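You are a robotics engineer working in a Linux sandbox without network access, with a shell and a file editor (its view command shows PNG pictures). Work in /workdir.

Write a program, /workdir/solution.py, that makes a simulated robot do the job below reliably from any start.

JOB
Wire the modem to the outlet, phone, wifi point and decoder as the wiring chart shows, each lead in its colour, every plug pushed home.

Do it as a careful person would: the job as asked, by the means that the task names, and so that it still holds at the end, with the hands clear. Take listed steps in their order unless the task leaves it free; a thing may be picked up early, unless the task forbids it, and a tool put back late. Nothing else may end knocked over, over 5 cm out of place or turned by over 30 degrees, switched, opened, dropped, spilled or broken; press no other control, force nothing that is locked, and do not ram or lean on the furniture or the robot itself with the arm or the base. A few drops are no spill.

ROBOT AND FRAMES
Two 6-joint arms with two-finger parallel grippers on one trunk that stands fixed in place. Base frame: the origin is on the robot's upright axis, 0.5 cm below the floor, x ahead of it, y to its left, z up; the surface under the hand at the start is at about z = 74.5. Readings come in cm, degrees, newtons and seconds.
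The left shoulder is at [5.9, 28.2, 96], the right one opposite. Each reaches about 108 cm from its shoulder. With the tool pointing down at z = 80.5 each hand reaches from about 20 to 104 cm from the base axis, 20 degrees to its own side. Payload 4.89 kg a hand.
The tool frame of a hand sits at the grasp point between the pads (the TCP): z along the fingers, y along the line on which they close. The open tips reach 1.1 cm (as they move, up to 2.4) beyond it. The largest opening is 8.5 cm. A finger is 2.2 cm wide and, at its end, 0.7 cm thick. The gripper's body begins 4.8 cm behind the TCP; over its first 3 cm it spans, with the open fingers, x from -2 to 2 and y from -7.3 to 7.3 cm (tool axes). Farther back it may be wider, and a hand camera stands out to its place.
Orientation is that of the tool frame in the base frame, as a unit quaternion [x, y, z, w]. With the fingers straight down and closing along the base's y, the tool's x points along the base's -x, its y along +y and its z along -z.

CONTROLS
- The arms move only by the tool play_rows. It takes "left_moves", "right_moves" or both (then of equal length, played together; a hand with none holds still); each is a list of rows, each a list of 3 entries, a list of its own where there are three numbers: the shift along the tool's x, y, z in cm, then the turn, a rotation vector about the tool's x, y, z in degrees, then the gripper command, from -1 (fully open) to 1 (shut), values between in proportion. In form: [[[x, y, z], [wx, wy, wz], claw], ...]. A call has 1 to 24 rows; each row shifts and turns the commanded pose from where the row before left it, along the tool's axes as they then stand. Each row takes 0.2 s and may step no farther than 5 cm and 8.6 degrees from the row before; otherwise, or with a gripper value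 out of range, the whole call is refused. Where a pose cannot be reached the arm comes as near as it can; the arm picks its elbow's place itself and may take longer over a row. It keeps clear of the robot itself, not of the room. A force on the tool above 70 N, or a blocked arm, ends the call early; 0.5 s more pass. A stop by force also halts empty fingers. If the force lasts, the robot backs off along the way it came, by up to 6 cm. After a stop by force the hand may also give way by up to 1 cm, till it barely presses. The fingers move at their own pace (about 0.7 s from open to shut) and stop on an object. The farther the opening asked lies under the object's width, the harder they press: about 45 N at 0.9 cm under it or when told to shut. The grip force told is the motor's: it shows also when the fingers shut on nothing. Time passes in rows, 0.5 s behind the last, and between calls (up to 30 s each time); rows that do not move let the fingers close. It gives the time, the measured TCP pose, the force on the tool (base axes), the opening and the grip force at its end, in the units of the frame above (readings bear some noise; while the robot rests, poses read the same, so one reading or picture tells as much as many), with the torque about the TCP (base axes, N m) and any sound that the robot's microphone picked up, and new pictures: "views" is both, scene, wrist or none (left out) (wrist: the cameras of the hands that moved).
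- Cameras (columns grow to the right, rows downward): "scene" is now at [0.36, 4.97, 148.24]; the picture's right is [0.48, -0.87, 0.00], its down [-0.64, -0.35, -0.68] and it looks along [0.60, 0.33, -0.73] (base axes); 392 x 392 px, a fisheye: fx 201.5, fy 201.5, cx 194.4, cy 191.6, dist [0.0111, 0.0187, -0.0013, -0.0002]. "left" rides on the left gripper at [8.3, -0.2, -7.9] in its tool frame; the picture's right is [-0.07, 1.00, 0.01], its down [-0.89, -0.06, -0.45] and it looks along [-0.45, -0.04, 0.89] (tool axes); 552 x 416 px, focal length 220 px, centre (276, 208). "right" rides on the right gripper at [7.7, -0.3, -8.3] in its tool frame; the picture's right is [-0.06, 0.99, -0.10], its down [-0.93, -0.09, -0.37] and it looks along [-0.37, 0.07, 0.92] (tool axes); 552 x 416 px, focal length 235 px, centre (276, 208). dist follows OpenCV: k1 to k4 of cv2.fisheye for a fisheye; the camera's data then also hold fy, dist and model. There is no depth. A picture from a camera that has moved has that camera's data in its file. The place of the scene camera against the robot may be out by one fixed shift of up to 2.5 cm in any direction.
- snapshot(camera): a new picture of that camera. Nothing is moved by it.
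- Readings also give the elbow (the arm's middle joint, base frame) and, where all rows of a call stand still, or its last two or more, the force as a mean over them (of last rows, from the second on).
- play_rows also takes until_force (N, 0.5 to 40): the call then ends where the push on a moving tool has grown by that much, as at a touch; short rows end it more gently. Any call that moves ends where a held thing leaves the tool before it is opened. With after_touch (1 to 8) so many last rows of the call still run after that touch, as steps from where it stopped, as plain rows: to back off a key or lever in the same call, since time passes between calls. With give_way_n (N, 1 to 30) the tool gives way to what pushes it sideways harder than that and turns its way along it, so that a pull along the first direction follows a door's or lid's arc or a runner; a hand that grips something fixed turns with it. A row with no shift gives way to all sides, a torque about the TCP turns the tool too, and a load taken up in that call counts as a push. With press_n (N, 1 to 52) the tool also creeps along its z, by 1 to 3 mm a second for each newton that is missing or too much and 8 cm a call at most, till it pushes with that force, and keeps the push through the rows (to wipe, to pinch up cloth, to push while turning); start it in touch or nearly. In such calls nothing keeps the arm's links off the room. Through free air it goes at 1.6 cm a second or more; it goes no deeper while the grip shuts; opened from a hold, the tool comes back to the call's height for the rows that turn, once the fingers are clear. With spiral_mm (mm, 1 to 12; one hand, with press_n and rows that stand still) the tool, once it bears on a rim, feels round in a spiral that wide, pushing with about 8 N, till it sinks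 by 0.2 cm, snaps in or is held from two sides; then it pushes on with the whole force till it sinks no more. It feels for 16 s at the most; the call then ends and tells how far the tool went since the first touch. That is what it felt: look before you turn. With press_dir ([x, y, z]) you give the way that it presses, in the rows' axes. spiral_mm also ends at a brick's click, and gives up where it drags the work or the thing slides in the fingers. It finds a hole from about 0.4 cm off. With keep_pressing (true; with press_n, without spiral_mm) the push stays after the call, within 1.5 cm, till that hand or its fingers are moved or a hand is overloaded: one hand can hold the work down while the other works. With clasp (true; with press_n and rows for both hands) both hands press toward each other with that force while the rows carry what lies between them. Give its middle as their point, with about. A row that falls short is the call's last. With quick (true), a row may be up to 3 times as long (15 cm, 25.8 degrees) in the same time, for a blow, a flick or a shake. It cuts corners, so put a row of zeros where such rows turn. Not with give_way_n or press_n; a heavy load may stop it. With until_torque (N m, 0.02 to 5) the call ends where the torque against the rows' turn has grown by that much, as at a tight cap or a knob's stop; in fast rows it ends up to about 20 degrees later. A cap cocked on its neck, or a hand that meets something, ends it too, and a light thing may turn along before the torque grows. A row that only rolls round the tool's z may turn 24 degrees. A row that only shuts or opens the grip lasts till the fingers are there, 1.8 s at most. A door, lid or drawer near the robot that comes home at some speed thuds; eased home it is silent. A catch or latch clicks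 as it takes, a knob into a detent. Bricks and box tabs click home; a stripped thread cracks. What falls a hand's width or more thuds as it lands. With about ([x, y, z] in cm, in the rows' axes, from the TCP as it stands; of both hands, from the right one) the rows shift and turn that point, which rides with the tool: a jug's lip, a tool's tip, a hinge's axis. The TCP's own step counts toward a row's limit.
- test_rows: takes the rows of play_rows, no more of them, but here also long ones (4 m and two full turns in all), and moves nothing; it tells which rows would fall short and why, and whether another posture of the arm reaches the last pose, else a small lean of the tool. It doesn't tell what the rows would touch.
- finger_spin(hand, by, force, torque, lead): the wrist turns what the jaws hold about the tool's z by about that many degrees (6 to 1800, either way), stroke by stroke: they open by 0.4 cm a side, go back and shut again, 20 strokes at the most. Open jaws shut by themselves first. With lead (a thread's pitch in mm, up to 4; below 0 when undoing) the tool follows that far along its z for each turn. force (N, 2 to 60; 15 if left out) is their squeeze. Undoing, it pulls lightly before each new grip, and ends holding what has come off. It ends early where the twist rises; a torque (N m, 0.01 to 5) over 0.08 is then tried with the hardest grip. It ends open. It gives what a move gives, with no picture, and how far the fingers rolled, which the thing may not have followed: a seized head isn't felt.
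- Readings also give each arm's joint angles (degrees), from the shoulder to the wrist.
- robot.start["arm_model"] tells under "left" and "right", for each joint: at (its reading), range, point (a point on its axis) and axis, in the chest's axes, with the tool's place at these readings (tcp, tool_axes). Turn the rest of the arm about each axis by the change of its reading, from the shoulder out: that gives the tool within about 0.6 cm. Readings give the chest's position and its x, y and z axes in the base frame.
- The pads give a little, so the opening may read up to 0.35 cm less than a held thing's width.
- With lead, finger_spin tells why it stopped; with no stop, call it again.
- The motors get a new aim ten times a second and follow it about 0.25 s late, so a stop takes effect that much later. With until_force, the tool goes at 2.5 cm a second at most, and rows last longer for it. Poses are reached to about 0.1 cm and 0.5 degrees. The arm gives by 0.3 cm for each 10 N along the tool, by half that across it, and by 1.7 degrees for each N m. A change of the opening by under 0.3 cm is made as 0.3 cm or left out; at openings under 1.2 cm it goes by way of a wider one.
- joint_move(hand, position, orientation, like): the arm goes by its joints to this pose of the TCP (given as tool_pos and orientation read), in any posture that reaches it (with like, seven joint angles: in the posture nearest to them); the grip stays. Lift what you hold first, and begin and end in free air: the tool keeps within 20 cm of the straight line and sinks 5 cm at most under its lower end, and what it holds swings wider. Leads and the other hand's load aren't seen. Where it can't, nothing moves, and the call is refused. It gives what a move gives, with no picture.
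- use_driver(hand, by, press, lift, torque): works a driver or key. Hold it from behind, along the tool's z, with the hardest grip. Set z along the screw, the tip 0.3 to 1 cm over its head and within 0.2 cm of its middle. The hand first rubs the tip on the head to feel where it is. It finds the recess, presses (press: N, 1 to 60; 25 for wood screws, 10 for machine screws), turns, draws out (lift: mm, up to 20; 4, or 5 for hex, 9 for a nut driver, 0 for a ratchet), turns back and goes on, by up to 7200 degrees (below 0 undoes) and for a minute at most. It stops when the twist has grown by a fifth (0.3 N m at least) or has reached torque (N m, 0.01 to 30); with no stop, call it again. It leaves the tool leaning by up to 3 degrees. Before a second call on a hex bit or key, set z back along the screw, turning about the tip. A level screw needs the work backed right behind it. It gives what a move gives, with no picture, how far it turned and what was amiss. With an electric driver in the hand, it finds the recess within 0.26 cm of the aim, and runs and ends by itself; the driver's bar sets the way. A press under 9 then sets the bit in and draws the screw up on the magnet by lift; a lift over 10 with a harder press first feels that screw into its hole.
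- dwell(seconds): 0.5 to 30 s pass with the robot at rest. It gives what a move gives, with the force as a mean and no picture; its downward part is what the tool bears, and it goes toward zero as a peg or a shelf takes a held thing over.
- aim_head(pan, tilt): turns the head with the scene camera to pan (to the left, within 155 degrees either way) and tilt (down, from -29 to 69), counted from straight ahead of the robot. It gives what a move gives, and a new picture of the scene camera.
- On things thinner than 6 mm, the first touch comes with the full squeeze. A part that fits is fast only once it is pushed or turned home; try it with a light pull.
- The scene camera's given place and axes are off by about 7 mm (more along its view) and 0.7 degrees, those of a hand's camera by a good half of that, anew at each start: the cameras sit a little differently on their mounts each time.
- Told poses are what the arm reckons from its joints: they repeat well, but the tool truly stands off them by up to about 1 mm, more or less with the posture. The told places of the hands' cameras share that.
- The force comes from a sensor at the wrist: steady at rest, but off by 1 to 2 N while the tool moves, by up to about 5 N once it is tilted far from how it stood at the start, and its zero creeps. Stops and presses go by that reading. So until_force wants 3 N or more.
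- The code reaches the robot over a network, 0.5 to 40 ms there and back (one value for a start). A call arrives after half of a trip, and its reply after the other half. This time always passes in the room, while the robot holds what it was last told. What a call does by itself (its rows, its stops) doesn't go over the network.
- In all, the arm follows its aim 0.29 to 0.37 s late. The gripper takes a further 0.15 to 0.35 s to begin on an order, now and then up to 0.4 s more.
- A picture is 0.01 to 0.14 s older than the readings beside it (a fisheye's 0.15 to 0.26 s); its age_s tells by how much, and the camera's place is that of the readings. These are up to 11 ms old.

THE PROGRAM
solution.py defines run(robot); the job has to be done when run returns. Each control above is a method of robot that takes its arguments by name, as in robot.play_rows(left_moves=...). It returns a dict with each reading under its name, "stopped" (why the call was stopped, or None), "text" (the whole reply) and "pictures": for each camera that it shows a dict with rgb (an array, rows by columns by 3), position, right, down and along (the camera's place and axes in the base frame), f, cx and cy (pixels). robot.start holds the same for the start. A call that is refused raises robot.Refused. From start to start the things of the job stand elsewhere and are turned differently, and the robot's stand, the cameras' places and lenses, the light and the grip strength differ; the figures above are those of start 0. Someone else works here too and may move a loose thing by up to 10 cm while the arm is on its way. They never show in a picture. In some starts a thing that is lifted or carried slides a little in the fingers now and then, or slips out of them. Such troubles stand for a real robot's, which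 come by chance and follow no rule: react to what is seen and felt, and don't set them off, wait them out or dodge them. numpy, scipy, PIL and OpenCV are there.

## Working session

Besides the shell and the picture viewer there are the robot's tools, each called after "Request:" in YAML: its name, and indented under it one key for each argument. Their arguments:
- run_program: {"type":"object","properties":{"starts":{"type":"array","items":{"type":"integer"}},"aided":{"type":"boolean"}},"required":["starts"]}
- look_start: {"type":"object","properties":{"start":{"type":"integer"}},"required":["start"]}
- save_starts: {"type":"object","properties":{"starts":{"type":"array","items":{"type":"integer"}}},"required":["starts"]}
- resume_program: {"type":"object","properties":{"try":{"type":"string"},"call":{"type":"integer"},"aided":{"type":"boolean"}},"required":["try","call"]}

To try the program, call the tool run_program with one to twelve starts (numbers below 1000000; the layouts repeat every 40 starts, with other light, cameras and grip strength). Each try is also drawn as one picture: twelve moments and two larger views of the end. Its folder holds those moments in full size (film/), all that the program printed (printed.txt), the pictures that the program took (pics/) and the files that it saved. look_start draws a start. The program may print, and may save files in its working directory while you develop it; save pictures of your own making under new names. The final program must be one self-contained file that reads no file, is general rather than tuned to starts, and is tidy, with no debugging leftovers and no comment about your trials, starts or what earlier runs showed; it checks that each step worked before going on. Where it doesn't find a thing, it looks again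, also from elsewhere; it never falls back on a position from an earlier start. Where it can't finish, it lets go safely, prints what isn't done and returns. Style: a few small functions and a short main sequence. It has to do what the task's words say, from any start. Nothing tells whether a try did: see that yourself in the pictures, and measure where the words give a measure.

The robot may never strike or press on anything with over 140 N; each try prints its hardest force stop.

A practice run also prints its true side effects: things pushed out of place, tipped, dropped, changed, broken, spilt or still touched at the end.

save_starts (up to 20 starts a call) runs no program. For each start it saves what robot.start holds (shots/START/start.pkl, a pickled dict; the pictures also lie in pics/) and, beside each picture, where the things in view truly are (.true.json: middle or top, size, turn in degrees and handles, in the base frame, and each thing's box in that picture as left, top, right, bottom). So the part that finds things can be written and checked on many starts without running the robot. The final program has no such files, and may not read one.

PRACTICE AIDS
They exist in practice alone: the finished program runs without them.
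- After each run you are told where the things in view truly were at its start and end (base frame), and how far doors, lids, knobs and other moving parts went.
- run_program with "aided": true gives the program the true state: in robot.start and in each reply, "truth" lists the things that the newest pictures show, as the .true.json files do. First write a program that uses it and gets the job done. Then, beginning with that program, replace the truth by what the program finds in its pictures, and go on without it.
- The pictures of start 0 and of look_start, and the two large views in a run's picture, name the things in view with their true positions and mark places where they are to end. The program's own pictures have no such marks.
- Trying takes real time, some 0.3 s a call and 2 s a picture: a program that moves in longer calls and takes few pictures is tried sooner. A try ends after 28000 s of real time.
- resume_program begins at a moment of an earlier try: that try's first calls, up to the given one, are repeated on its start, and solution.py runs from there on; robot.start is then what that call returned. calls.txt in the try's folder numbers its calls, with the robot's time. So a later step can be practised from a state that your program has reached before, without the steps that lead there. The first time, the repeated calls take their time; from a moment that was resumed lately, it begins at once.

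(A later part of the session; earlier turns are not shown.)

```bash
cd /workdir; ls; ls dev runs; cat dev/a_core.py
```

```text
dev
pics
runs
shots
solution.py
start0
v
dev:
C0.pkl
E6.pkl
E6b.pkl
a_core.py
base.py
calib.py
cam.py
data.py
mont.py
p1.py
t1.py
t2.py
t3.py
t4.py
z_exp.py

runs:
003_start0
004_start0
005_start0
005_start1
005_start10
005_start11
005_start2
005_start3
005_start4
005_start5
005_start6
005_start7
005_start8
005_start9
006_start10
006_start12
006_start14
006_start21
006_start23
006_start27
006_start3
006_start4
006_start5
006_start6
006_start8
006_start9
007_start1
007_start2
007_start26
007_start7
"""Wires the modem to the outlet, phone, wifi point and decoder.

Lengths are in cm, angles in degrees. Once the modem is found, all work is done in the bench
frame: its origin is on the table under the modem's ports, x points into the sockets, z up.
"""
import itertools
from typing import NamedTuple

import cv2
import numpy as np
from scipy.optimize import least_squares
from scipy.spatial.transform import Rotation

X, Y, Z = np.eye(3)

# The kit at scale 1. The scale of this kit is measured from the spacing of the modem's ports.
PORTS = {"DSL": 6.0, "PHONE": 2.0, "LAN 1": -2.0, "LAN 2": -6.0}
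SOCKET_SIZE = (1.3, 0.95)
SOCKET_HEIGHT = 3.44

REACH = 88.0


def unit(vector):
    return vector / np.linalg.norm(vector, axis=-1, keepdims=True)


def heading(yaw):
    return np.stack([np.cos(np.radians(yaw)), np.sin(np.radians(yaw)), np.zeros_like(yaw)], -1)


def bearing(vector):
    return np.degrees(np.arctan2(vector[1], vector[0]))


def wrap(angle, around=0.0):
    return (angle - around + 180) % 360 - 180 + around


def span(reach, step):
    """Evenly spaced values from -reach to reach."""
    count = round(reach / step)
    return np.arange(-count, count + 1) * float(step)


def turn(angles):
    """The rotation for (yaw, roll, pitch); pitch lifts the x axis."""
    return Rotation.from_euler("ZXY", np.multiply(angles, [1, 1, -1]), degrees=True).as_matrix()


def angles_of(axes):
    return Rotation.from_matrix(axes).as_euler("ZXY", degrees=True) * [1, 1, -1]


class Pose(NamedTuple):
    """A place and its axes. A hand's x points away from its camera and its z up the fingers."""
    at: np.ndarray
    axes: np.ndarray

    def place(self, points):
        return self.at + np.asarray(points) @ self.axes.T

    def then(self, other):
        return Pose(self.place(other.at), self.axes @ other.axes)

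    def inverse(self):
        return Pose(-self.at @ self.axes, self.axes.T)

    def shifted(self, shift):
        return Pose(self.at + shift, self.axes)


def pose(at, yaw=0.0, roll=0.0, pitch=0.0):
    return Pose(np.array(at, float), turn([yaw, roll, pitch]))


def told_camera(picture):
    return Pose(picture["position"], np.column_stack([picture[k] for k in ("right", "down", "along")]))


class View:
    """A hand camera's picture and the pose that it was taken from."""

    def __init__(self, picture, frame, mount_error):
        self.picture, self.rgb = picture, picture["rgb"]
        self.camera = frame.then(told_camera(picture)).then(mount_error)

    def pixels(self, points):
        local = (points - self.camera.at) @ self.camera.axes
        middle = np.array([self.picture["cx"], self.picture["cy"]]) - 0.5
        return middle + self.picture["f"] * local[..., :2] / np.maximum(local[..., 2:], 0.1)

    def sample(self, image, grid):
        return cv2.remap(image, self.pixels(grid).astype(np.float32), None, cv2.INTER_LINEAR)


TOOL_AXES = np.diag([-1.0, 1.0, -1.0])


class Arm:
    """One arm with its gripper and camera. frame takes its readings to the working frame."""

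    def __init__(self, robot, name, side):
        self.robot, self.name, self.side = robot, name, side
        self.frame = self.mount_error = pose([0, 0, 0])
        self.claw = -1.0
        self.read(robot.start)
        self.camera = self.hand.inverse().then(self.look().camera)

    def read(self, reply):
        self.reply = reply
        self.opening = reply[f"{self.name}_opening"]
        return not reply["stopped"]

    @property
    def hand(self):
        axes = Rotation.from_quat(self.reply[f"{self.name}_orientation"]).as_matrix() @ TOOL_AXES
        return self.frame.then(Pose(np.array(self.reply[f"{self.name}_tool_pos"]), axes))

    @property
    def force(self):
        return self.frame.axes @ self.reply[f"{self.name}_wrist_force"]

    def look(self):
        return View(self.robot.snapshot(camera=self.name)["pictures"][self.name], self.frame, self.mount_error)

    def stretch(self, hand):
        """Distance and direction in which the arm has to stretch for this pose."""
        column = self.robot.start["arm_model"][self.name]["point"][0]
        out = hand.place([0, 0, 24]) - self.frame.place(np.add(column, self.robot.start["chest position"]))
        return np.linalg.norm(out), bearing(out) + self.side * np.degrees(13.3 / np.linalg.norm(out[:2]))

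    def angles(self, hand):
        """Yaw, roll and pitch, with the yaw counted the way that the wrist can turn."""
        yaw, roll, pitch = angles_of(hand.axes)
        return np.array([wrap(yaw, self.stretch(hand)[1]), roll, pitch])

    def reaches(self, hand):
        distance, direction = self.stretch(hand)
        return distance < REACH and abs(self.angles(hand)[0] - direction) < 165

    def play(self, rows, **options):
        return self.read(self.robot.play_rows(**{f"{self.name}_moves": rows}, **options))

    def rest(self, rows=1, **options):
        return self.play([[[0, 0, 0], [0, 0, 0], self.claw]] * rows, **options)

    def grip(self, width):
        self.claw = 1 - 2 * width / 8.5
        self.rest()

    def rows_to(self, goal, step):
        start = self.hand
        first, last = self.angles(start), self.angles(goal)
        count = int(np.ceil(max(np.linalg.norm(goal.at - start.at) / step, abs(last - first).sum() / 8, 1)))
        shares = np.cumsum([0] + [1] * count + [0.5, 0.15] * (count > 1))
        path = [pose(start.at + share * (goal.at - start.at), *(first + share * (last - first)))
                for share in shares / shares[-1]]
        steps = [a.inverse().then(b) for a, b in itertools.pairwise(path)]
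        return [[(TOOL_AXES @ s.at).tolist(),
                 (TOOL_AXES @ Rotation.from_matrix(s.axes).as_rotvec(degrees=True)).tolist(), self.claw]
                for s in steps]

    def go(self, goal, step=4.5, **options):
        """Moves straight to the pose. False if something stopped the hand on the way."""
        rows = self.rows_to(goal, step)
        return all(self.play(rows[i:i + 24], **options) for i in range(0, len(rows), 24))

    def aimed(self, eye, target, spin=0.0):
        """The hand's pose that puts its camera at eye, looking at target."""
        along = unit(np.subtract(target, eye))
        right = unit(np.cross(Z, along))
        camera = Pose(np.array(eye, float), np.column_stack([right, np.cross(along, right), along]) @ turn([spin, 0, 0]))
        return camera.then(self.camera.inverse())

    def look_from(self, hand):
        self.go(hand)
        return self.look()

    def park(self):
        self.go(self.frame.then(pose([38, 40 * self.side, 108])))


def pattern(cell, half_width, half_height, boxes):
    """A template made of boxes, each given as (y, z, width, height, brightness)."""
    y, z = np.meshgrid(span(half_width, cell), span(half_height, cell))
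    image = sum(value * np.clip((width / 2 - abs(y - at_y)) / cell + 0.5, 0, 1)
                * np.clip((height / 2 - abs(z - at_z)) / cell + 0.5, 0, 1)
                for at_y, at_z, width, height, value in boxes)
    return cell, cv2.GaussianBlur(image.astype(np.float32), None, max(0.07 / cell, 0.7))


MODEM_FACE = pattern(0.2, 7.6, 2.0, [box for y in PORTS.values()
                                     for box in ((y, 0, *SOCKET_SIZE, -1), (y, 1.5, 2.7, 0.8, -0.3))])
WHITE_FACE = pattern(0.1, 2.2, 2.2, [(0, 0, *SOCKET_SIZE, -1), (0, 1.6, 2.7, 0.8, -0.3)])
BLACK_FACE = pattern(0.1, 2.2, 2.2, [(0, 0, *SOCKET_SIZE, -0.6), (0, 0, 1.5, 1.15, 0.4), (0, 1.6, 2.7, 0.8, 1)])
WHITE_SOCKET = pattern(0.03, 1.3, 1.0, [(0, 0, *SOCKET_SIZE, -1)])
BLACK_SOCKET = pattern(0.03, 1.2, 0.9, [(0, 0, 1.22, 0.87, -1), (0, 0, 1.45, 1.1, 1)])


def sweep(views, sought, centre, reach, yaws=(0.0,), slack=0):
    """Score, place and yaw of the upright face near centre on which the views best show a pattern."""
    cell, template = sought
    greys = [cv2.cvtColor(view.rgb, cv2.COLOR_RGB2GRAY).astype(np.float32) for view in views]
    rows, columns = np.array(template.shape) // 2
    y, z = np.meshgrid(span(reach[1] + columns * cell, cell), span(reach[2] + rows * cell, cell))
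    best = (-1.0, centre, 0.0)
    for yaw, depth in itertools.product(yaws, span(reach[0], cell * (2 + slack))):
        grid = centre + depth * heading(yaw) + y[..., None] * heading(yaw + 90) + z[..., None] * Z
        scores = [cv2.matchTemplate(view.sample(grey, grid), template, cv2.TM_CCOEFF_NORMED)
                  for view, grey in zip(views, greys)]
        score = np.mean([0.2 * s + 0.8 * cv2.dilate(s, np.ones((2 * slack + 1,) * 2)) for s in scores], 0)
        row, column = np.unravel_index(score.argmax(), score.shape)
        if score[row, column] > best[0]:
            best = (score[row, column], grid[row + rows, column + columns], yaw)
    return best


def find_modem(arms):
    """A first guess at the bench frame, in the base frame, from a picture of each hand."""
    for back, height in ((45, 102), (50, 96), (40, 108)):
        views = [arm.look_from(arm.aimed([back, 18 * arm.side, height], [85, 8 * arm.side, 88])) for arm in arms]
        score, centre, yaw = sweep(views, MODEM_FACE, np.array([85, 0, 78]), (22, 42, 1.8), span(28, 4), slack=2)
        log("modem", score, centre, yaw)
        if score > 0.55:
            return pose(centre - SOCKET_HEIGHT * Z, yaw)
    raise GiveUp("the modem was not found")


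def port_sightings(view):
    """(y of the port, its pixel) for each port of the modem that the view shows."""
    _, centre, yaw = sweep([view], MODEM_FACE, SOCKET_HEIGHT * Z, (2, 2, 1.6), span(6, 3))
    found = [(y, *sweep([view], WHITE_SOCKET, centre + y * heading(yaw + 90), (0, 0.7, 0.6), [yaw])[:2])
             for y in PORTS.values()]
    return [(y, view.pixels(at)) for y, score, at in found if score > 0.85]


def calibrate(arm, views):
    """Fits the bench frame and the camera's mount error to the ports as seen. Gives the kit's scale."""
    sightings = [(view.picture, y, pixel) for view in views for y, pixel in port_sightings(view)]

    def unpack(x):
        return pose(x[:3], x[3]).then(arm.frame), pose(x[4:7], *x[7:10]), 1 + x[10] / 10

    def misfit(x):
        frame, mount_error, scale = unpack(x)
        return np.concatenate([View(picture, frame, mount_error).pixels(scale * (y * Y + SOCKET_HEIGHT * Z)) - pixel
                               for picture, y, pixel in sightings] + [0.3 * x[4:], 0.01 * x[:4]])

    fit = least_squares(misfit, least_squares(misfit, np.zeros(11), loss="soft_l1").x, loss="cauchy", f_scale=0.7)
    log("calibrate", arm.name, len(sightings), np.median(abs(fit.fun)), abs(fit.fun).max(), fit.x)
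    if len(sightings) < 18 or np.median(abs(fit.fun)) > 0.5:
        return None
    arm.frame, arm.mount_error, scale = unpack(fit.x)
    return scale


class GiveUp(Exception):
    """The job cannot go on."""


DEVICES = {"outlet": (WHITE_FACE, WHITE_SOCKET, 36), "phone": (BLACK_FACE, BLACK_SOCKET, 21),
           "decoder": (BLACK_FACE, BLACK_SOCKET, -21), "wifi point": (WHITE_FACE, WHITE_SOCKET, -36)}
STATIONS = [((-34, 12, 20), 6, 0), ((-19, -10, 12), 0, 0), ((-16, 2, 22), 0, 0), ((-23, 2, 14), 0, 45),
            ((-23, 4, 14), 0, -45), ((-19, 14, 11), 4, 0), ((-19, 12, 11), 19, 0), ((-19, 26, 10), 28, 0), ((-19, 38, 10), 30, 0)]


def survey_side(arm):
    """Calibrates the arm's camera and finds the sockets of the modem and of the devices on its side."""
    for shift in ([0, 0, 0], [-2, 2, 3], [1, -2, 5]):
        views = [arm.look_from(arm.aimed(np.add(eye, shift) * [1, arm.side, 1], [0, y * arm.side, 6], spin))
                 for eye, y, spin in STATIONS]
        scale = calibrate(arm, views)
        if scale is None:
            continue
        views = [View(view.picture, arm.frame, arm.mount_error) for view in views[-3:]]
        sockets = {name: scale * (y * Y + SOCKET_HEIGHT * Z) for name, y in PORTS.items()}
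        for name, (face, socket, y) in DEVICES.items():
            if y * arm.side > 0:
                score, at, _ = sweep(views, face, y * Y + SOCKET_HEIGHT * Z, (3, 6, 0.8))
                fine, at, _ = sweep(views, socket, at, (0.4, 0.3, 0.3))
                log(name, score, fine, at, scale * SOCKET_HEIGHT)
                if min(score, fine) > 0.5:
                    sockets[name] = at
        if len(sockets) == len(PORTS) + 2:
            return scale, sockets
    raise GiveUp(f"the sockets on the {arm.name} were not found")
```

```bash
cd /workdir; cat dev/z_exp.py; echo -------; diff <(cat dev/a_core.py dev/z_exp.py) solution.py; cat dev/cam.py dev/data.py dev/mont.py
```

```text
import pickle
np.set_printoptions(suppress=True,precision=2,linewidth=170)
def log(*a): print(*[round(float(x),2) if isinstance(x,(float,np.floating)) else x for x in a])
def show(A,tag,*more):
    r=A.reply
    extra=[l[:70] for l in r['text'].split('\n') if not l.startswith(('left','right','chest','head','t:'))]
    log(tag,r['t'],A.hand.at,A.angles(A.hand),'F',A.force,'op',A.opening,*more,extra)
def setup(robot):
    arms=[Arm(robot,'left',1),Arm(robot,'right',-1)]
    bench=find_modem(arms); sockets={}
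    for a in arms: a.frame=bench.inverse()
    arms[1].park()
    for a in arms:
        k,s=survey_side(a); sockets.update(s); a.park()
    return arms,k,sockets
def true_plugs(A,colour):
    r=A.robot.snapshot(camera='scene'); out=[]
    for t in r['truth']:
        if t['name']==colour+' plug':
            out.append(A.frame.then(pose(t['centre'],t['yaw']+90,0,t['tilt']-90))); log('   true',colour,out[-1].at,angles_of(out[-1].axes),t['foot_top_z'],t['size'])
    return out
def simple_pick(A,plug,k,pitch=15):
    yaw=angles_of(plug.axes)[0]
    tip=plug.at-.6*heading(yaw); tip[2]=0.15+1.1*np.sin(np.radians(pitch))
    H=pose(tip,yaw,0,pitch).then(pose([0,0,2.3]))
    A.claw=1-2*2.8/8.5
    A.go(H.shifted(9*Z)); A.go(H.shifted(2*Z)); A.go(H,until_force=4); A.grip(0); show(A,'held')
    held=A.hand.inverse().then(plug)
    A.go(A.hand.shifted(7*Z))
    return held
-------
318a319,339
> def run(robot):
>     arms,k,S=setup(robot)
>     robot.aim_head(pan=0,tilt=45)
>     for col,a,b in (('grey','DSL','outlet'),('green','PHONE','phone'),('blue','LAN 1','wifi point'),('yellow','LAN 2','decoder')):
>         for name in (a,b):
>             A=arms[0] if S[b][1]>0 else arms[1]
>             other=arms[1] if A is arms[0] else arms[0]
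>             P=[p for p in true_plugs(A,col) if not (p.at[2]>2.5 and p.at[0]>-2)]
>             if not P: continue
>             if len(P)==2:
>                 d=P[0].axes[:,1]+P[1].axes[:,1]
>                 P.sort(key=lambda p:-(p.at@d)*np.sign(S[a][1]-S[b][1]))
>             held=simple_pick(A,P[0],k)
>             G=pose(S[name]-2.33*k*X).then(held.inverse()); G=pose(G.at,0,0,angles_of(G.axes)[2]); G.at[1]=S[name][1]
>             A.go(G.shifted([-5,0,4]),until_force=5); show(A,'carried')
>             A.go(G.shifted([-.7,0,0])); A.look()
>             A.go(G.shifted([1.5,0,0]),.15,until_force=5); show(A,'touch',A.hand.at-G.at)
>             A.rest(2,press_n=25,spiral_mm=4,press_dir=(TOOL_AXES@A.hand.axes.T@X).tolist()); show(A,'pressed',A.hand.at-G.at)
>             A.grip(2.4); A.go(A.hand.shifted([-1,0,10]))
>             A.go(pose([-22,S[name][1]/2,24])); A.look(); A.park()
>     for c in ('grey','green','blue','yellow'): true_plugs(A,c)
import numpy as np, cv2, pickle, json
def project(pic, P):
    d=np.asarray(P,float)-np.asarray(pic['position'])
    x=d@np.asarray(pic['right']); y=d@np.asarray(pic['down']); z=d@np.asarray(pic['along'])
    if pic.get('model')=='fisheye':
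        r=np.hypot(x,y)+1e-12; th=np.arctan2(r,z); k=pic['dist']
        td=th*(1+k[0]*th**2+k[1]*th**4+k[2]*th**6+k[3]*th**8)
        return np.stack([pic['cx']+pic['f']*td*x/r,pic['cy']+pic['fy']*td*y/r],-1)
    z=np.where(z>1e-3,z,1e-3)
    return np.stack([pic['cx']+pic['f']*x/z,pic['cy']+pic['f']*y/z],-1)
def warp(pic,o,u,v,w,h):
    a,b=np.meshgrid(np.arange(w),np.arange(h))
    P=np.asarray(o)+a[...,None]*np.asarray(u)+b[...,None]*np.asarray(v)
    m=project(pic,P).astype(np.float32)
    return cv2.remap(pic['rgb'],m[...,0],m[...,1],cv2.INTER_CUBIC)
def load(s): return pickle.load(open(f'/workdir/shots/{s}/start.pkl','rb'))
def truth(s):
    out={}
    for c in ('scene','left','right'):
        for t in json.load(open(f'/workdir/shots/{s}/pics/000_{c}.true.json'))['things']:
            out[(t['name'],tuple(t.get('centre',t.get('top',[]))))]=t
    return list(out.values())
def loadpic(path):
    p=json.load(open(path[:-4]+'.json'))
    for k in ('position','right','down','along','dist'):
        if k in p: p[k]=np.array(p[k],float)
    p['rgb']=cv2.imread(path)[...,::-1].copy()
    return p
import pickle, cv2, numpy as np, glob, os
np.set_printoptions(suppress=True,precision=2,linewidth=170)
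def loadD(path):
    D=pickle.load(open(glob.glob(path+'/**/D.pkl',recursive=True)[0],'rb'))
    for k in ('left','right','coarse'):
        for p in D[k]: p['rgb']=cv2.imdecode(p['rgb'],1)
    D['tz']=np.median([t['foot_top_z'][0] for t in D['truth'] if 'plug' in t['name']])
    return D
S6=[3, 4, 5, 6, 8, 9, 10, 12, 14, 21, 23, 27]
import sys, cv2, numpy as np
def mont(files, out, cols, scale=1.0, rot=False):
    ims=[cv2.imread(f) if isinstance(f,str) else f for f in files]
    if rot: ims=[i[::-1,::-1].copy() for i in ims]
    ims=[cv2.resize(i,None,fx=scale,fy=scale,interpolation=cv2.INTER_CUBIC if scale>1 else cv2.INTER_AREA) for i in ims]
    h=max(i.shape[0] for i in ims); w=max(i.shape[1] for i in ims)
    rows=(len(ims)+cols-1)//cols
    M=np.zeros((rows*h,cols*w,3),np.uint8)
    for k,i in enumerate(ims):
        if i.ndim==2: i=np.dstack([i]*3)
        M[k//cols*h:k//cols*h+i.shape[0],k%cols*w:k%cols*w+i.shape[1]]=i
    cv2.imwrite(out,M)
if __name__=='__main__':
    mont(sys.argv[4:],sys.argv[1],int(sys.argv[2]),abs(float(sys.argv[3])),float(sys.argv[3])<0)
```

```bash
cd /workdir; cat runs/007_start1/printed.txt | cut -c1-230; ls runs/007_start1 runs/007_start1/film
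```

```text
modem 0.8 [83.08 12.88 77.  ] 12.0
calibrate left 31 0.07 0.36 [-0.47 -0.17  0.41  0.92  0.28  0.2  -0.46  0.23  0.01  0.24 -0.02]
outlet 0.85 0.98 [-0.14 35.53  3.44] 3.43
phone 0.83 0.84 [ 0.   21.5   3.44] 3.43
calibrate right 31 0.05 0.25 [-0.48 -0.18  0.46  0.8  -0.21 -0.27 -0.01  0.02 -0.16 -0.12 -0.01]
decoder 0.85 0.89 [ -0.   -21.5    3.41] 3.44
wifi point 0.89 0.97 [ -0.14 -36.5    3.41] 3.44
   true grey [-11.43 -10.43   0.65] [71.92  0.   -0.  ] [73.1, 74.5] [1.4, 1.3, 4.7]
   true grey [ -3.5  -16.78   0.65] [62.92  0.   -0.  ] [73.1, 74.5] [1.4, 1.3, 4.7]
held 76.0 [ -3.96 -17.95   3.71] [62.94  0.05 15.  ] F [ 0.06 -0.73  0.1 ] op 1.33 []
carried 87.7 [-8.68  5.98 10.54] [ 0.38 -0.03 15.25] F [ 0.3  -0.57 -1.  ] op 1.27 []
touch 91.9 [-3.28  5.95  6.47] [-0.19  0.09 14.79] F [-0.12 -0.59 -1.  ] op 1.27 [ 0.3  -0.04 -0.03] ['stopped in row 11 (left hand): the force on the tool changed by as muc']
pressed 99.7 [-2.78  5.49  6.39] [-0.17 -0.62 14.95] F [-0.31 -0.04 -0.5 ] op 0.0 [ 0.8  -0.5  -0.11] ['the left tool went since the first touch: [0.51, -0.38, -0.12]', 'stopped in row 2 (left hand): the held thing left the tool; 
   true grey [-2.2   1.82  0.75] [34.92  0.   -0.  ] [73.1, 74.6] [1.4, 1.3, 4.7]
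   true grey [-1.98  5.55  3.15] [12.92  0.    8.  ] [75.3, 77.3] [1.4, 1.3, 4.7]
held 116.0 [-3.2   1.13  2.64] [35.21 -0.09 14.83] F [-0.15 -0.79 -0.4 ] op 1.43 []
carried 132.1 [-8.58 35.51  9.27] [-0.32 -0.03 15.  ] F [-0.12 -0.59 -0.8 ] op 1.43 []
touch 136.4 [-3.21 35.54  5.37] [-0.34 -0.1  14.53] F [ 3.33 -0.14 -0.9 ] op 1.43 [0.46 0.01 0.04] ['stopped in row 11 (left hand): the force on the tool changed by as muc']
pressed 152.3 [-2.68 35.5   5.58] [-0.01  0.19  8.78] F [-1.44  1.5  -0.2 ] op 1.43 [ 1.   -0.03  0.25] ['the left tool went since the first touch: [0.38, 0.03, 0.2]', 'stopped in row 2 (left hand): it sank and bears again, or is 
   true green [-16.18  -0.84   0.65] [-80.08   0.    -0.  ] [73.1, 74.5] [1.4, 1.3, 4.7]
   true green [-11.85  -0.06   0.65] [-80.08   0.    -0.  ] [73.1, 74.5] [1.4, 1.3, 4.7]
held 167.3 [-16.34   0.35   2.65] [-80.42   0.23  15.08] F [-0.59  0.63  0.  ] op 1.43 []
carried 173.0 [-8.53  2.01  9.5 ] [ 0.02 -0.09 15.23] F [-0.25 -0.26 -0.5 ] op 1.43 []
touch 177.3 [-3.09  2.05  5.38] [ 0.02 -0.09 15.23] F [ 0.26 -0.76 -0.9 ] op 1.43 [ 0.44  0.06 -0.06] ['stopped in row 11 (left hand): the force on the tool changed by as muc']
pressed 191.7 [-2.46  2.08  5.6 ] [-1.64 -0.04 10.24] F [-1.83  1.07 -1.  ] op 1.43 [1.07 0.09 0.16] ['the left tool went since the first touch: [0.43, 0.13, 0.2]', 'stopped in row 2 (left hand): it sank and bears again, or is hel
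   true green [-1.44  2.08  3.45] [-1.08  0.   -1.  ] [75.9, 77.3] [1.4, 1.3, 4.7]
   true green [-6.51 -5.08  0.65] [-58.08   0.    -0.  ] [73.1, 74.5] [1.4, 1.3, 4.7]
held 207.8 [-7.14 -4.08  2.73] [-58.41   0.06  15.03] F [-0.04  0.31 -0.5 ] op 1.43 []
carried 220.3 [-8.54 21.54  9.58] [ 0.01 -0.22 15.34] F [ 0.22 -0.96 -0.5 ] op 1.43 []
touch 224.5 [-3.03 21.56  5.46] [-0.35 -0.27 15.1 ] F [ 2.75 -1.05 -1.2 ] op 1.43 [ 0.48  0.06 -0.06] ['stopped in row 11 (left hand): the force on the tool changed by as muc']
pressed 235.6 [-2.31 21.44  5.6 ] [ 0.97  0.56 11.14] F [-1.79  0.25  2.2 ] op 1.43 [ 1.2  -0.06  0.08] ['the left tool went since the first touch: [0.6, 0.04, 0.12]', 'stopped in row 2 (left hand): it sank and bears again, or is 
   true blue [-26.58   0.22   0.7 ] [105.8   0.   -0. ] [73.1, 74.5] [1.4, 1.3, 4.7]
   true blue [-22.36   1.42   0.7 ] [104.8   0.   -0. ] [73.1, 74.5] [1.4, 1.3, 4.7]
held 252.4 [-26.26  -0.92   2.69] [106.12   0.12  14.99] F [-0.22 -0.06  1.2 ] op 1.43 []
carried 261.9 [-8.54 -2.03  9.51] [ 0.35 -0.25 15.  ] F [-0.61 -1.    0.2 ] op 1.43 []
touch 266.2 [-2.93 -2.02  5.44] [-0.41  0.22 14.8 ] F [ 2.35  0.04 -0.5 ] op 1.43 [ 0.57 -0.02  0.01] ['stopped in row 11 (right hand): the force on the tool changed by as mu']
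pressed 283.6 [-2.57 -1.99  5.45] [ 0.41 -1.48 14.51] F [-7.68  6.52 -3.6 ] op 1.43 [0.93 0.01 0.02] ['the right tool went since the first touch: [0.22, 0.03, 0.02]']
   true blue [-1.43 -2.01  3.5 ] [ 0.8  0.  -0. ] [75.9, 77.3] [1.4, 1.3, 4.7]
   true blue [-20.81   8.25   0.7 ] [110.8   0.   -0. ] [73.1, 74.5] [1.4, 1.3, 4.7]
held 301.9 [-20.33   7.14   2.71] [110.84  -0.13  15.18] F [0.53 0.61 0.9 ] op 1.43 []
carried 322.2 [ -8.6  -36.49   9.49] [ 0.17  0.11 15.15] F [ 0.08 -0.12  0.1 ] op 1.43 []
touch 326.7 [ -2.93 -36.52   5.48] [-0.37 -0.4  15.2 ] F [ 1.    0.41 -0.3 ] op 1.43 [ 0.74 -0.02  0.06] ['stopped in row 12 (right hand): the force on the tool changed by as mu']
pressed 343.4 [ -2.44 -36.59   5.63] [ 1.37  0.09 10.74] F [-3.14 -0.4   2.5 ] op 1.43 [ 1.24 -0.09  0.21] ['the right tool went since the first touch: [0.47, 0.0, 0.14]', 'stopped in row 2 (right hand): it sank and bears again, o
   true yellow [-12.66  14.89   0.7 ] [-76.2   0.   -0. ] [73.1, 74.5] [1.4, 1.3, 4.7]
   true yellow [-3.71 18.93  0.7 ] [-61.2   0.   -0. ] [73.1, 74.5] [1.4, 1.3, 4.7]
held 359.9 [-10.85  12.12  14.14] [-54.76   0.59  13.25] F [ 0.16 -0.24  0.9 ] op 0.0 []
carried 369.4 [-4.78 -6.04 20.92] [ 0.01 -0.06 13.5 ] F [-0.73 -0.06  0.2 ] op 0.0 []
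touch 375.1 [ 1.74 -5.97 16.92] [-0.13 -0.13 13.25] F [-0.61  0.02 -0.3 ] op 0.0 [1.54 0.02 0.04] []
pressed 387.8 [ 3.61 -6.   16.91] [-0.13 -0.14 13.37] F [ 0.78 -0.16 -0.1 ] op 0.0 [ 3.41 -0.    0.03] []
   true yellow [-12.66  14.89   0.7 ] [-76.2   0.   -0. ] [73.1, 74.5] [1.4, 1.3, 4.7]
   true yellow [-3.71 18.93  0.7 ] [-61.2   0.   -0. ] [73.1, 74.5] [1.4, 1.3, 4.7]
held 403.8 [-10.84  12.1   13.92] [-54.69   0.26  13.38] F [ 0.16 -0.24  0.3 ] op 0.0 []
carried 419.1 [ -4.85 -21.47  20.79] [-0.11 -0.04 13.5 ] F [ 0.43 -0.39  0.  ] op 0.0 []
touch 424.8 [  1.57 -21.55  16.66] [-0.11 -0.04 13.5 ] F [-0.72 -0.57 -0.3 ] op 0.0 [ 1.34 -0.05  0.03] []
pressed 437.5 [  8.13 -21.58  16.61] [-0.11 -0.04 13.5 ] F [-0.55 -0.2  -0.1 ] op 0.0 [ 7.9  -0.08 -0.02] []
   true grey [-1.66 35.45  3.5 ] [ 0.8  0.  -1. ] [75.9, 77.3] [1.4, 1.3, 4.7]
   true grey [-12.21  44.98   0.9 ] [84.8  0.  -8. ] [73.0, 74.9] [1.4, 1.3, 4.7]
   true green [-1.54  2.09  3.5 ] [-3.2 -0.  -1. ] [75.9, 77.3] [1.4, 1.3, 4.7]
   true green [-1.26 21.5   3.5 ] [ 0.8  0.  -2. ] [75.9, 77.4] [1.4, 1.3, 4.7]
   true blue [-1.45 -2.11  3.5 ] [ 2.8  0.  -0. ] [75.9, 77.3] [1.4, 1.3, 4.7]
   true blue [ -1.44 -36.57   3.5 ] [ 0.8  0.  -2. ] [75.9, 77.4] [1.4, 1.3, 4.7]
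   true yellow [-12.66  14.89   0.7 ] [-76.2   0.   -0. ] [73.1, 74.5] [1.4, 1.3, 4.7]
   true yellow [-3.71 18.93  0.7 ] [-61.2   0.   -0. ] [73.1, 74.5] [1.4, 1.3, 4.7]
runs/007_start1:
calls.txt
film
film.png
pics
printed.txt
solution.py

runs/007_start1/film:
00_0s.png
01_24s.png
02_49s.png
03_67s.png
04_108s.png
05_152s.png
06_192s.png
07_244s.png
08_322s.png
09_393s.png
10_446s.png
11_446s.png
```

```bash
cd /workdir; grep -v "carried" runs/007_start2/printed.txt | cut -c1-150 | head -40; grep -v "carried" runs/007_start7/printed.txt | cut -c1-150 | head -12;  head -12 runs/007_start26/printed.txt
```

```text
modem 0.82 [79.79 -5.65 77.6 ] -4.0
calibrate left 30 0.07 0.28 [ 0.23 -0.12  0.19 -0.28  0.29 -0.06 -0.77 -0.2  -0.01 -0.13  0.39]
outlet 0.85 0.99 [-0.   35.53  3.58] 3.58
phone 0.79 0.89 [ 0.   21.51  3.58] 3.58
calibrate right 31 0.11 0.39 [ 0.17 -0.1   0.22 -0.19  0.1  -0.04 -0.56 -0.54  0.03 -0.06  0.4 ]
decoder 0.74 0.83 [ -0.   -21.53   3.61] 3.58
wifi point 0.87 0.99 [ -0.   -36.53   3.61] 3.58
   true grey [-5.68 -9.27  0.83] [97.72  0.   -0.  ] [74.1, 75.5] [1.5, 1.4, 4.8]
held 74.1 [-6.04 -9.77  6.13] [97.22 -0.03 14.38] F [0.97 0.56 0.5 ] op 0.0 []
touch 88.1 [-1.37  6.23  8.9 ] [ 0.26  0.08 14.13] F [-1.52 -1.3   0.5 ] op 0.0 [ 1.5  -0.01  0.02] []
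pressed 106.7 [6.64 6.17 9.37] [ 0.15  0.08 13.68] F [-0.86 -0.66 -0.5 ] op 0.0 [ 9.51 -0.07  0.49] ['the left tool went since the first touch: [7.12,
   true grey [-16.23  -8.95   0.83] [93.72  0.   -0.  ] [74.1, 75.5] [1.5, 1.4, 4.8]
   true grey [-5.68 -9.27  0.83] [97.72  0.   -0.  ] [74.1, 75.5] [1.5, 1.4, 4.8]
held 123.7 [-6.05 -9.72  6.13] [97.09 -0.43 14.62] F [0.87 0.56 0.4 ] op 0.0 []
touch 149.0 [-1.65 35.54  8.81] [ 0.25 -0.02 14.61] F [-1.98 -0.43 -0.1 ] op 0.0 [ 1.17  0.01 -0.07] ['stopped in row 17 (left hand): the force on the
pressed 166.3 [-1.62 36.01  8.54] [ 0.23 -0.15 14.03] F [-8.04 -4.23 -3.1 ] op 0.0 [ 1.2   0.48 -0.34] ['the left tool went since the first touch: [0.
   true green [-19.76  14.67   0.83] [-78.28   0.    -0.  ] [74.1, 75.5] [1.5, 1.4, 4.8]
   true green [-15.06  16.27   0.83] [-86.28   0.    -1.  ] [74.1, 75.6] [1.5, 1.4, 4.8]
held 183.3 [-20.    15.88   3.07] [-78.24  -0.4   14.96] F [-0.76 -0.65  0.2 ] op 1.48 []
touch 197.4 [-2.82  2.1   5.86] [ 0.03  0.14 15.06] F [ 1.18 -1.13 -0.4 ] op 1.48 [0.84 0.02 0.04] ['stopped in row 13 (left hand): the force on the t
pressed 204.5 [-2.27  2.15  6.03] [ 0.15 -1.02 11.64] F [-1.39 -0.19  0.  ] op 1.48 [1.4  0.07 0.21] ['the left tool went since the first touch: [0.53
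   true green [-1.11  2.05  3.73] [-0.28 -0.   -2.  ] [77.0, 78.5] [1.5, 1.4, 4.8]
   true green [-8.85  8.66  0.83] [-26.28   0.    -3.  ] [74.0, 75.7] [1.5, 1.4, 4.8]
held 220.7 [-9.97  9.17  2.71] [-26.5    0.54  15.21] F [-1.3  -1.59  1.7 ] op 1.48 []
touch 232.0 [-3.3  21.55  5.42] [-0.36 -0.03 18.55] F [ 2.8  -1.52 -1.3 ] op 1.48 [0.45 0.04 0.02] ['stopped in row 11 (left hand): the force on the t
pressed 249.5 [-2.82 21.57  5.61] [-0.78  0.09 14.02] F [-7.24 -7.28 -0.6 ] op 1.48 [0.93 0.06 0.21] ['the left tool went since the first touch: [0.3,
   true blue [-23.15   8.62   0.86] [48.81  0.   -0.  ] [74.1, 75.5] [1.5, 1.4, 4.8]
   true blue [-18.65   1.21   0.86] [46.81  0.   -0.  ] [74.1, 75.5] [1.5, 1.4, 4.8]
held 270.0 [-23.91   7.69   4.09] [48.88  0.07 14.83] F [ 0.68 -1.16  3.9 ] op 0.0 []
touch 284.6 [-2.17 -2.09  6.76] [-0.39 -0.26 14.84] F [-0.25 -0.72  0.2 ] op 0.0 [ 1.45 -0.01 -0.05] []
pressed 302.5 [-1.62 -1.97  6.9 ] [-0.43  1.23 14.33] F [-7.8   2.69 -3.4 ] op 0.0 [2.01 0.11 0.09] ['the right tool went since the first touch: [0.01
   true blue [-23.08   9.13   0.86] [50.81  0.   -0.  ] [74.1, 75.5] [1.5, 1.4, 4.8]
   true blue [-18.35   1.23   0.86] [44.81  0.   -0.  ] [74.1, 75.5] [1.5, 1.4, 4.8]
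held 318.9 [-23.74   8.23   4.04] [50.9   0.08 15.07] F [ 2.53 -1.94  4.2 ] op 0.0 []
touch 345.0 [ -1.95 -36.51   6.76] [-0.16 -0.29 14.96] F [ 0.03 -0.5  -0.3 ] op 0.0 [ 1.59  0.02 -0.03] []
pressed 362.7 [ -1.64 -36.82   7.15] [ 0.14  0.25 15.05] F [-9.54  3.37  3.3 ] op 0.0 [ 1.9  -0.29  0.36] ['the right tool went since the first touch:
   true yellow [-19.43   5.46   0.86] [-97.19   0.    -0.  ] [74.1, 75.5] [1.5, 1.4, 4.8]
   true yellow [-4.75  6.24  0.86] [-52.19   0.    -0.  ] [74.1, 75.5] [1.5, 1.4, 4.8]
held 379.7 [-5.53  7.2   2.73] [-52.18  -0.08  15.28] F [-0.05 -0.71  1.8 ] op 1.48 []
touch 391.2 [-3.45 -6.25  5.53] [-0.22  0.21 15.64] F [ 1.55 -0.7   0.5 ] op 1.48 [ 0.21 -0.01  0.08] ['stopped in row 9 (right hand): the force on th
modem 0.79 [ 79.04 -23.68  77.2 ] -16.0
calibrate left 31 0.06 0.25 [ 0.08  0.27 -0.19 -1.55  0.12  0.1  -0.47 -0.31 -0.25  0.01 -0.01]
outlet 0.85 0.98 [-0.14 35.46  3.44] 3.44
phone 0.85 0.86 [ 0.   21.47  3.44] 3.44
calibrate right 30 0.07 0.19 [ 0.05  0.26 -0.22 -1.56 -0.33 -0.11 -0.05  0.31 -0.24  0.08 -0.01]
decoder 0.75 0.82 [ -0.   -21.5    3.44] 3.44
wifi point 0.84 0.98 [ -0.12 -36.48   3.44] 3.44
   true grey [-10.   -10.51   0.65] [98.45  0.   -0.  ] [74.0, 75.3] [1.4, 1.3, 4.7]
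held 75.0 [-14.79  -4.53  13.17] [89.59 -0.46 13.41] F [ 0.42 -0.82  1.1 ] op 0.0 []
touch 88.2 [ 0.49  6.33 18.55] [ 0.08 -0.04 14.37] F [ 0.08 -1.12  0.1 ] op 0.0 [-3.8   0.33  2.59] []
pressed 100.9 [ 0.67  6.36 18.54] [ 0.01 -0.59 14.55] F [-0.26 -1.    0.2 ] op 0.0 [-3.62  0.37  2.58] []
   true grey [-15.82 -12.74   0.65] [129.45   0.    -0.  ] [74.0, 75.3] [1.4, 1.3, 4.7]
modem 0.78 [82.07 -4.01 78.2 ] 4.0
calibrate left 30 0.08 0.36 [ 0.08 -0.34  0.12 -0.31  0.26 -0.4   0.59 -0.17  0.36  0.09  0.09]
outlet 0.87 0.98 [-0.   35.54  3.44] 3.47
phone 0.77 0.83 [ 0.   21.51  3.47] 3.47
calibrate right 30 0.47 20.26 [ 0.2  -0.32  1.47 -1.38  3.58 -0.07 -4.49 -1.07  0.34  5.98  2.32]
decoder 0.55 0.29 [  0.16 -19.28   3.94] 4.24
wifi point 0.46 0.69 [ -1.82 -37.91   4.51] 4.24
calibrate right 29 0.4 15.09 [ 1.89  0.39 -1.58  1.09  3.11  0.45 -6.37 -0.17  0.72  4.72  1.6 ]
decoder 0.64 0.33 [ -0.26 -20.65   4.  ] 3.99
wifi point 0.53 0.65 [  0.48 -38.07   3.6 ] 3.99
calibrate right 27 0.36 68.94 [ 3.86 -0.1  -3.31  0.4   0.47  0.09 -7.98  0.61 -0.3   0.29  0.62]
decoder 0.59 0.01 [  2.88 -15.9    4.25] 3.65
```

View /workdir/runs/007_start1/film.png

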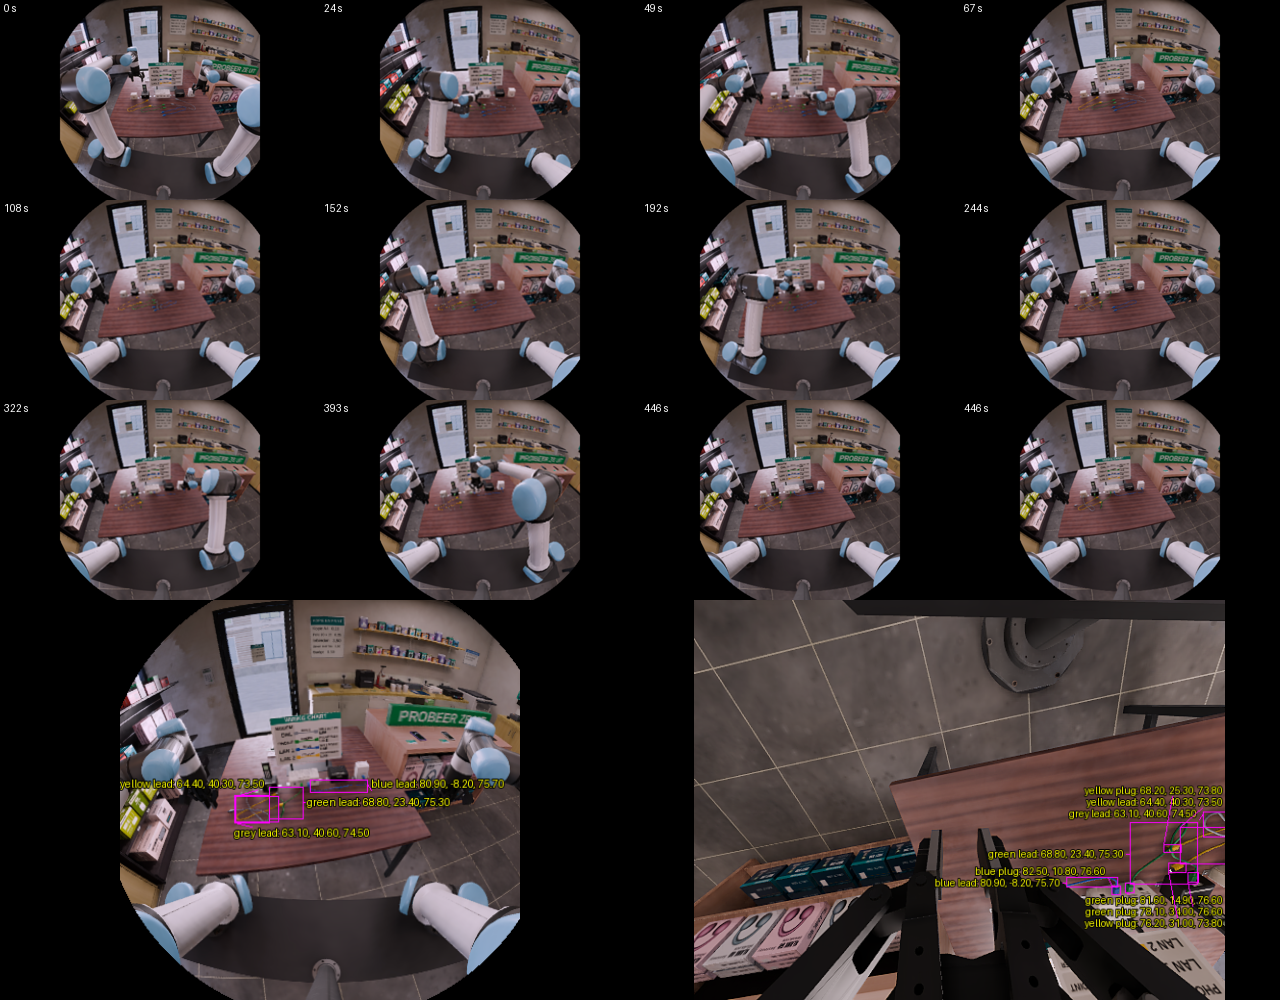

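```bash
cd /workdir; ls runs/007_start26/pics | grep png | tr '\n' ' '; python3 dev/mont.py v/a.png 3 -0.8 $(ls runs/007_start26/pics/*right.png | sed -n 4,12p)
```

```text
000_left.png 000_right.png 000_scene.png 001_left.png 002_right.png 004_left.png 007_right.png 011_left.png 013_left.png 016_left.png 018_left.png 021_left.png 023_left.png 026_left.png 028_left.png 030_left.png 034_right.png 036_right.png 039_right.png 041_right.png 044_right.png 046_right.png 048_right.png 051_right.png 053_right.png 055_right.png 058_right.png 060_right.png 063_right.png 065_right.png 068_right.png 070_right.png 072_right.png 075_right.png 077_right.png 080_right.png 082_right.png 085_right.png 087_right.png 090_right.png 092_right.png 094_right.png 097_right.png 
```

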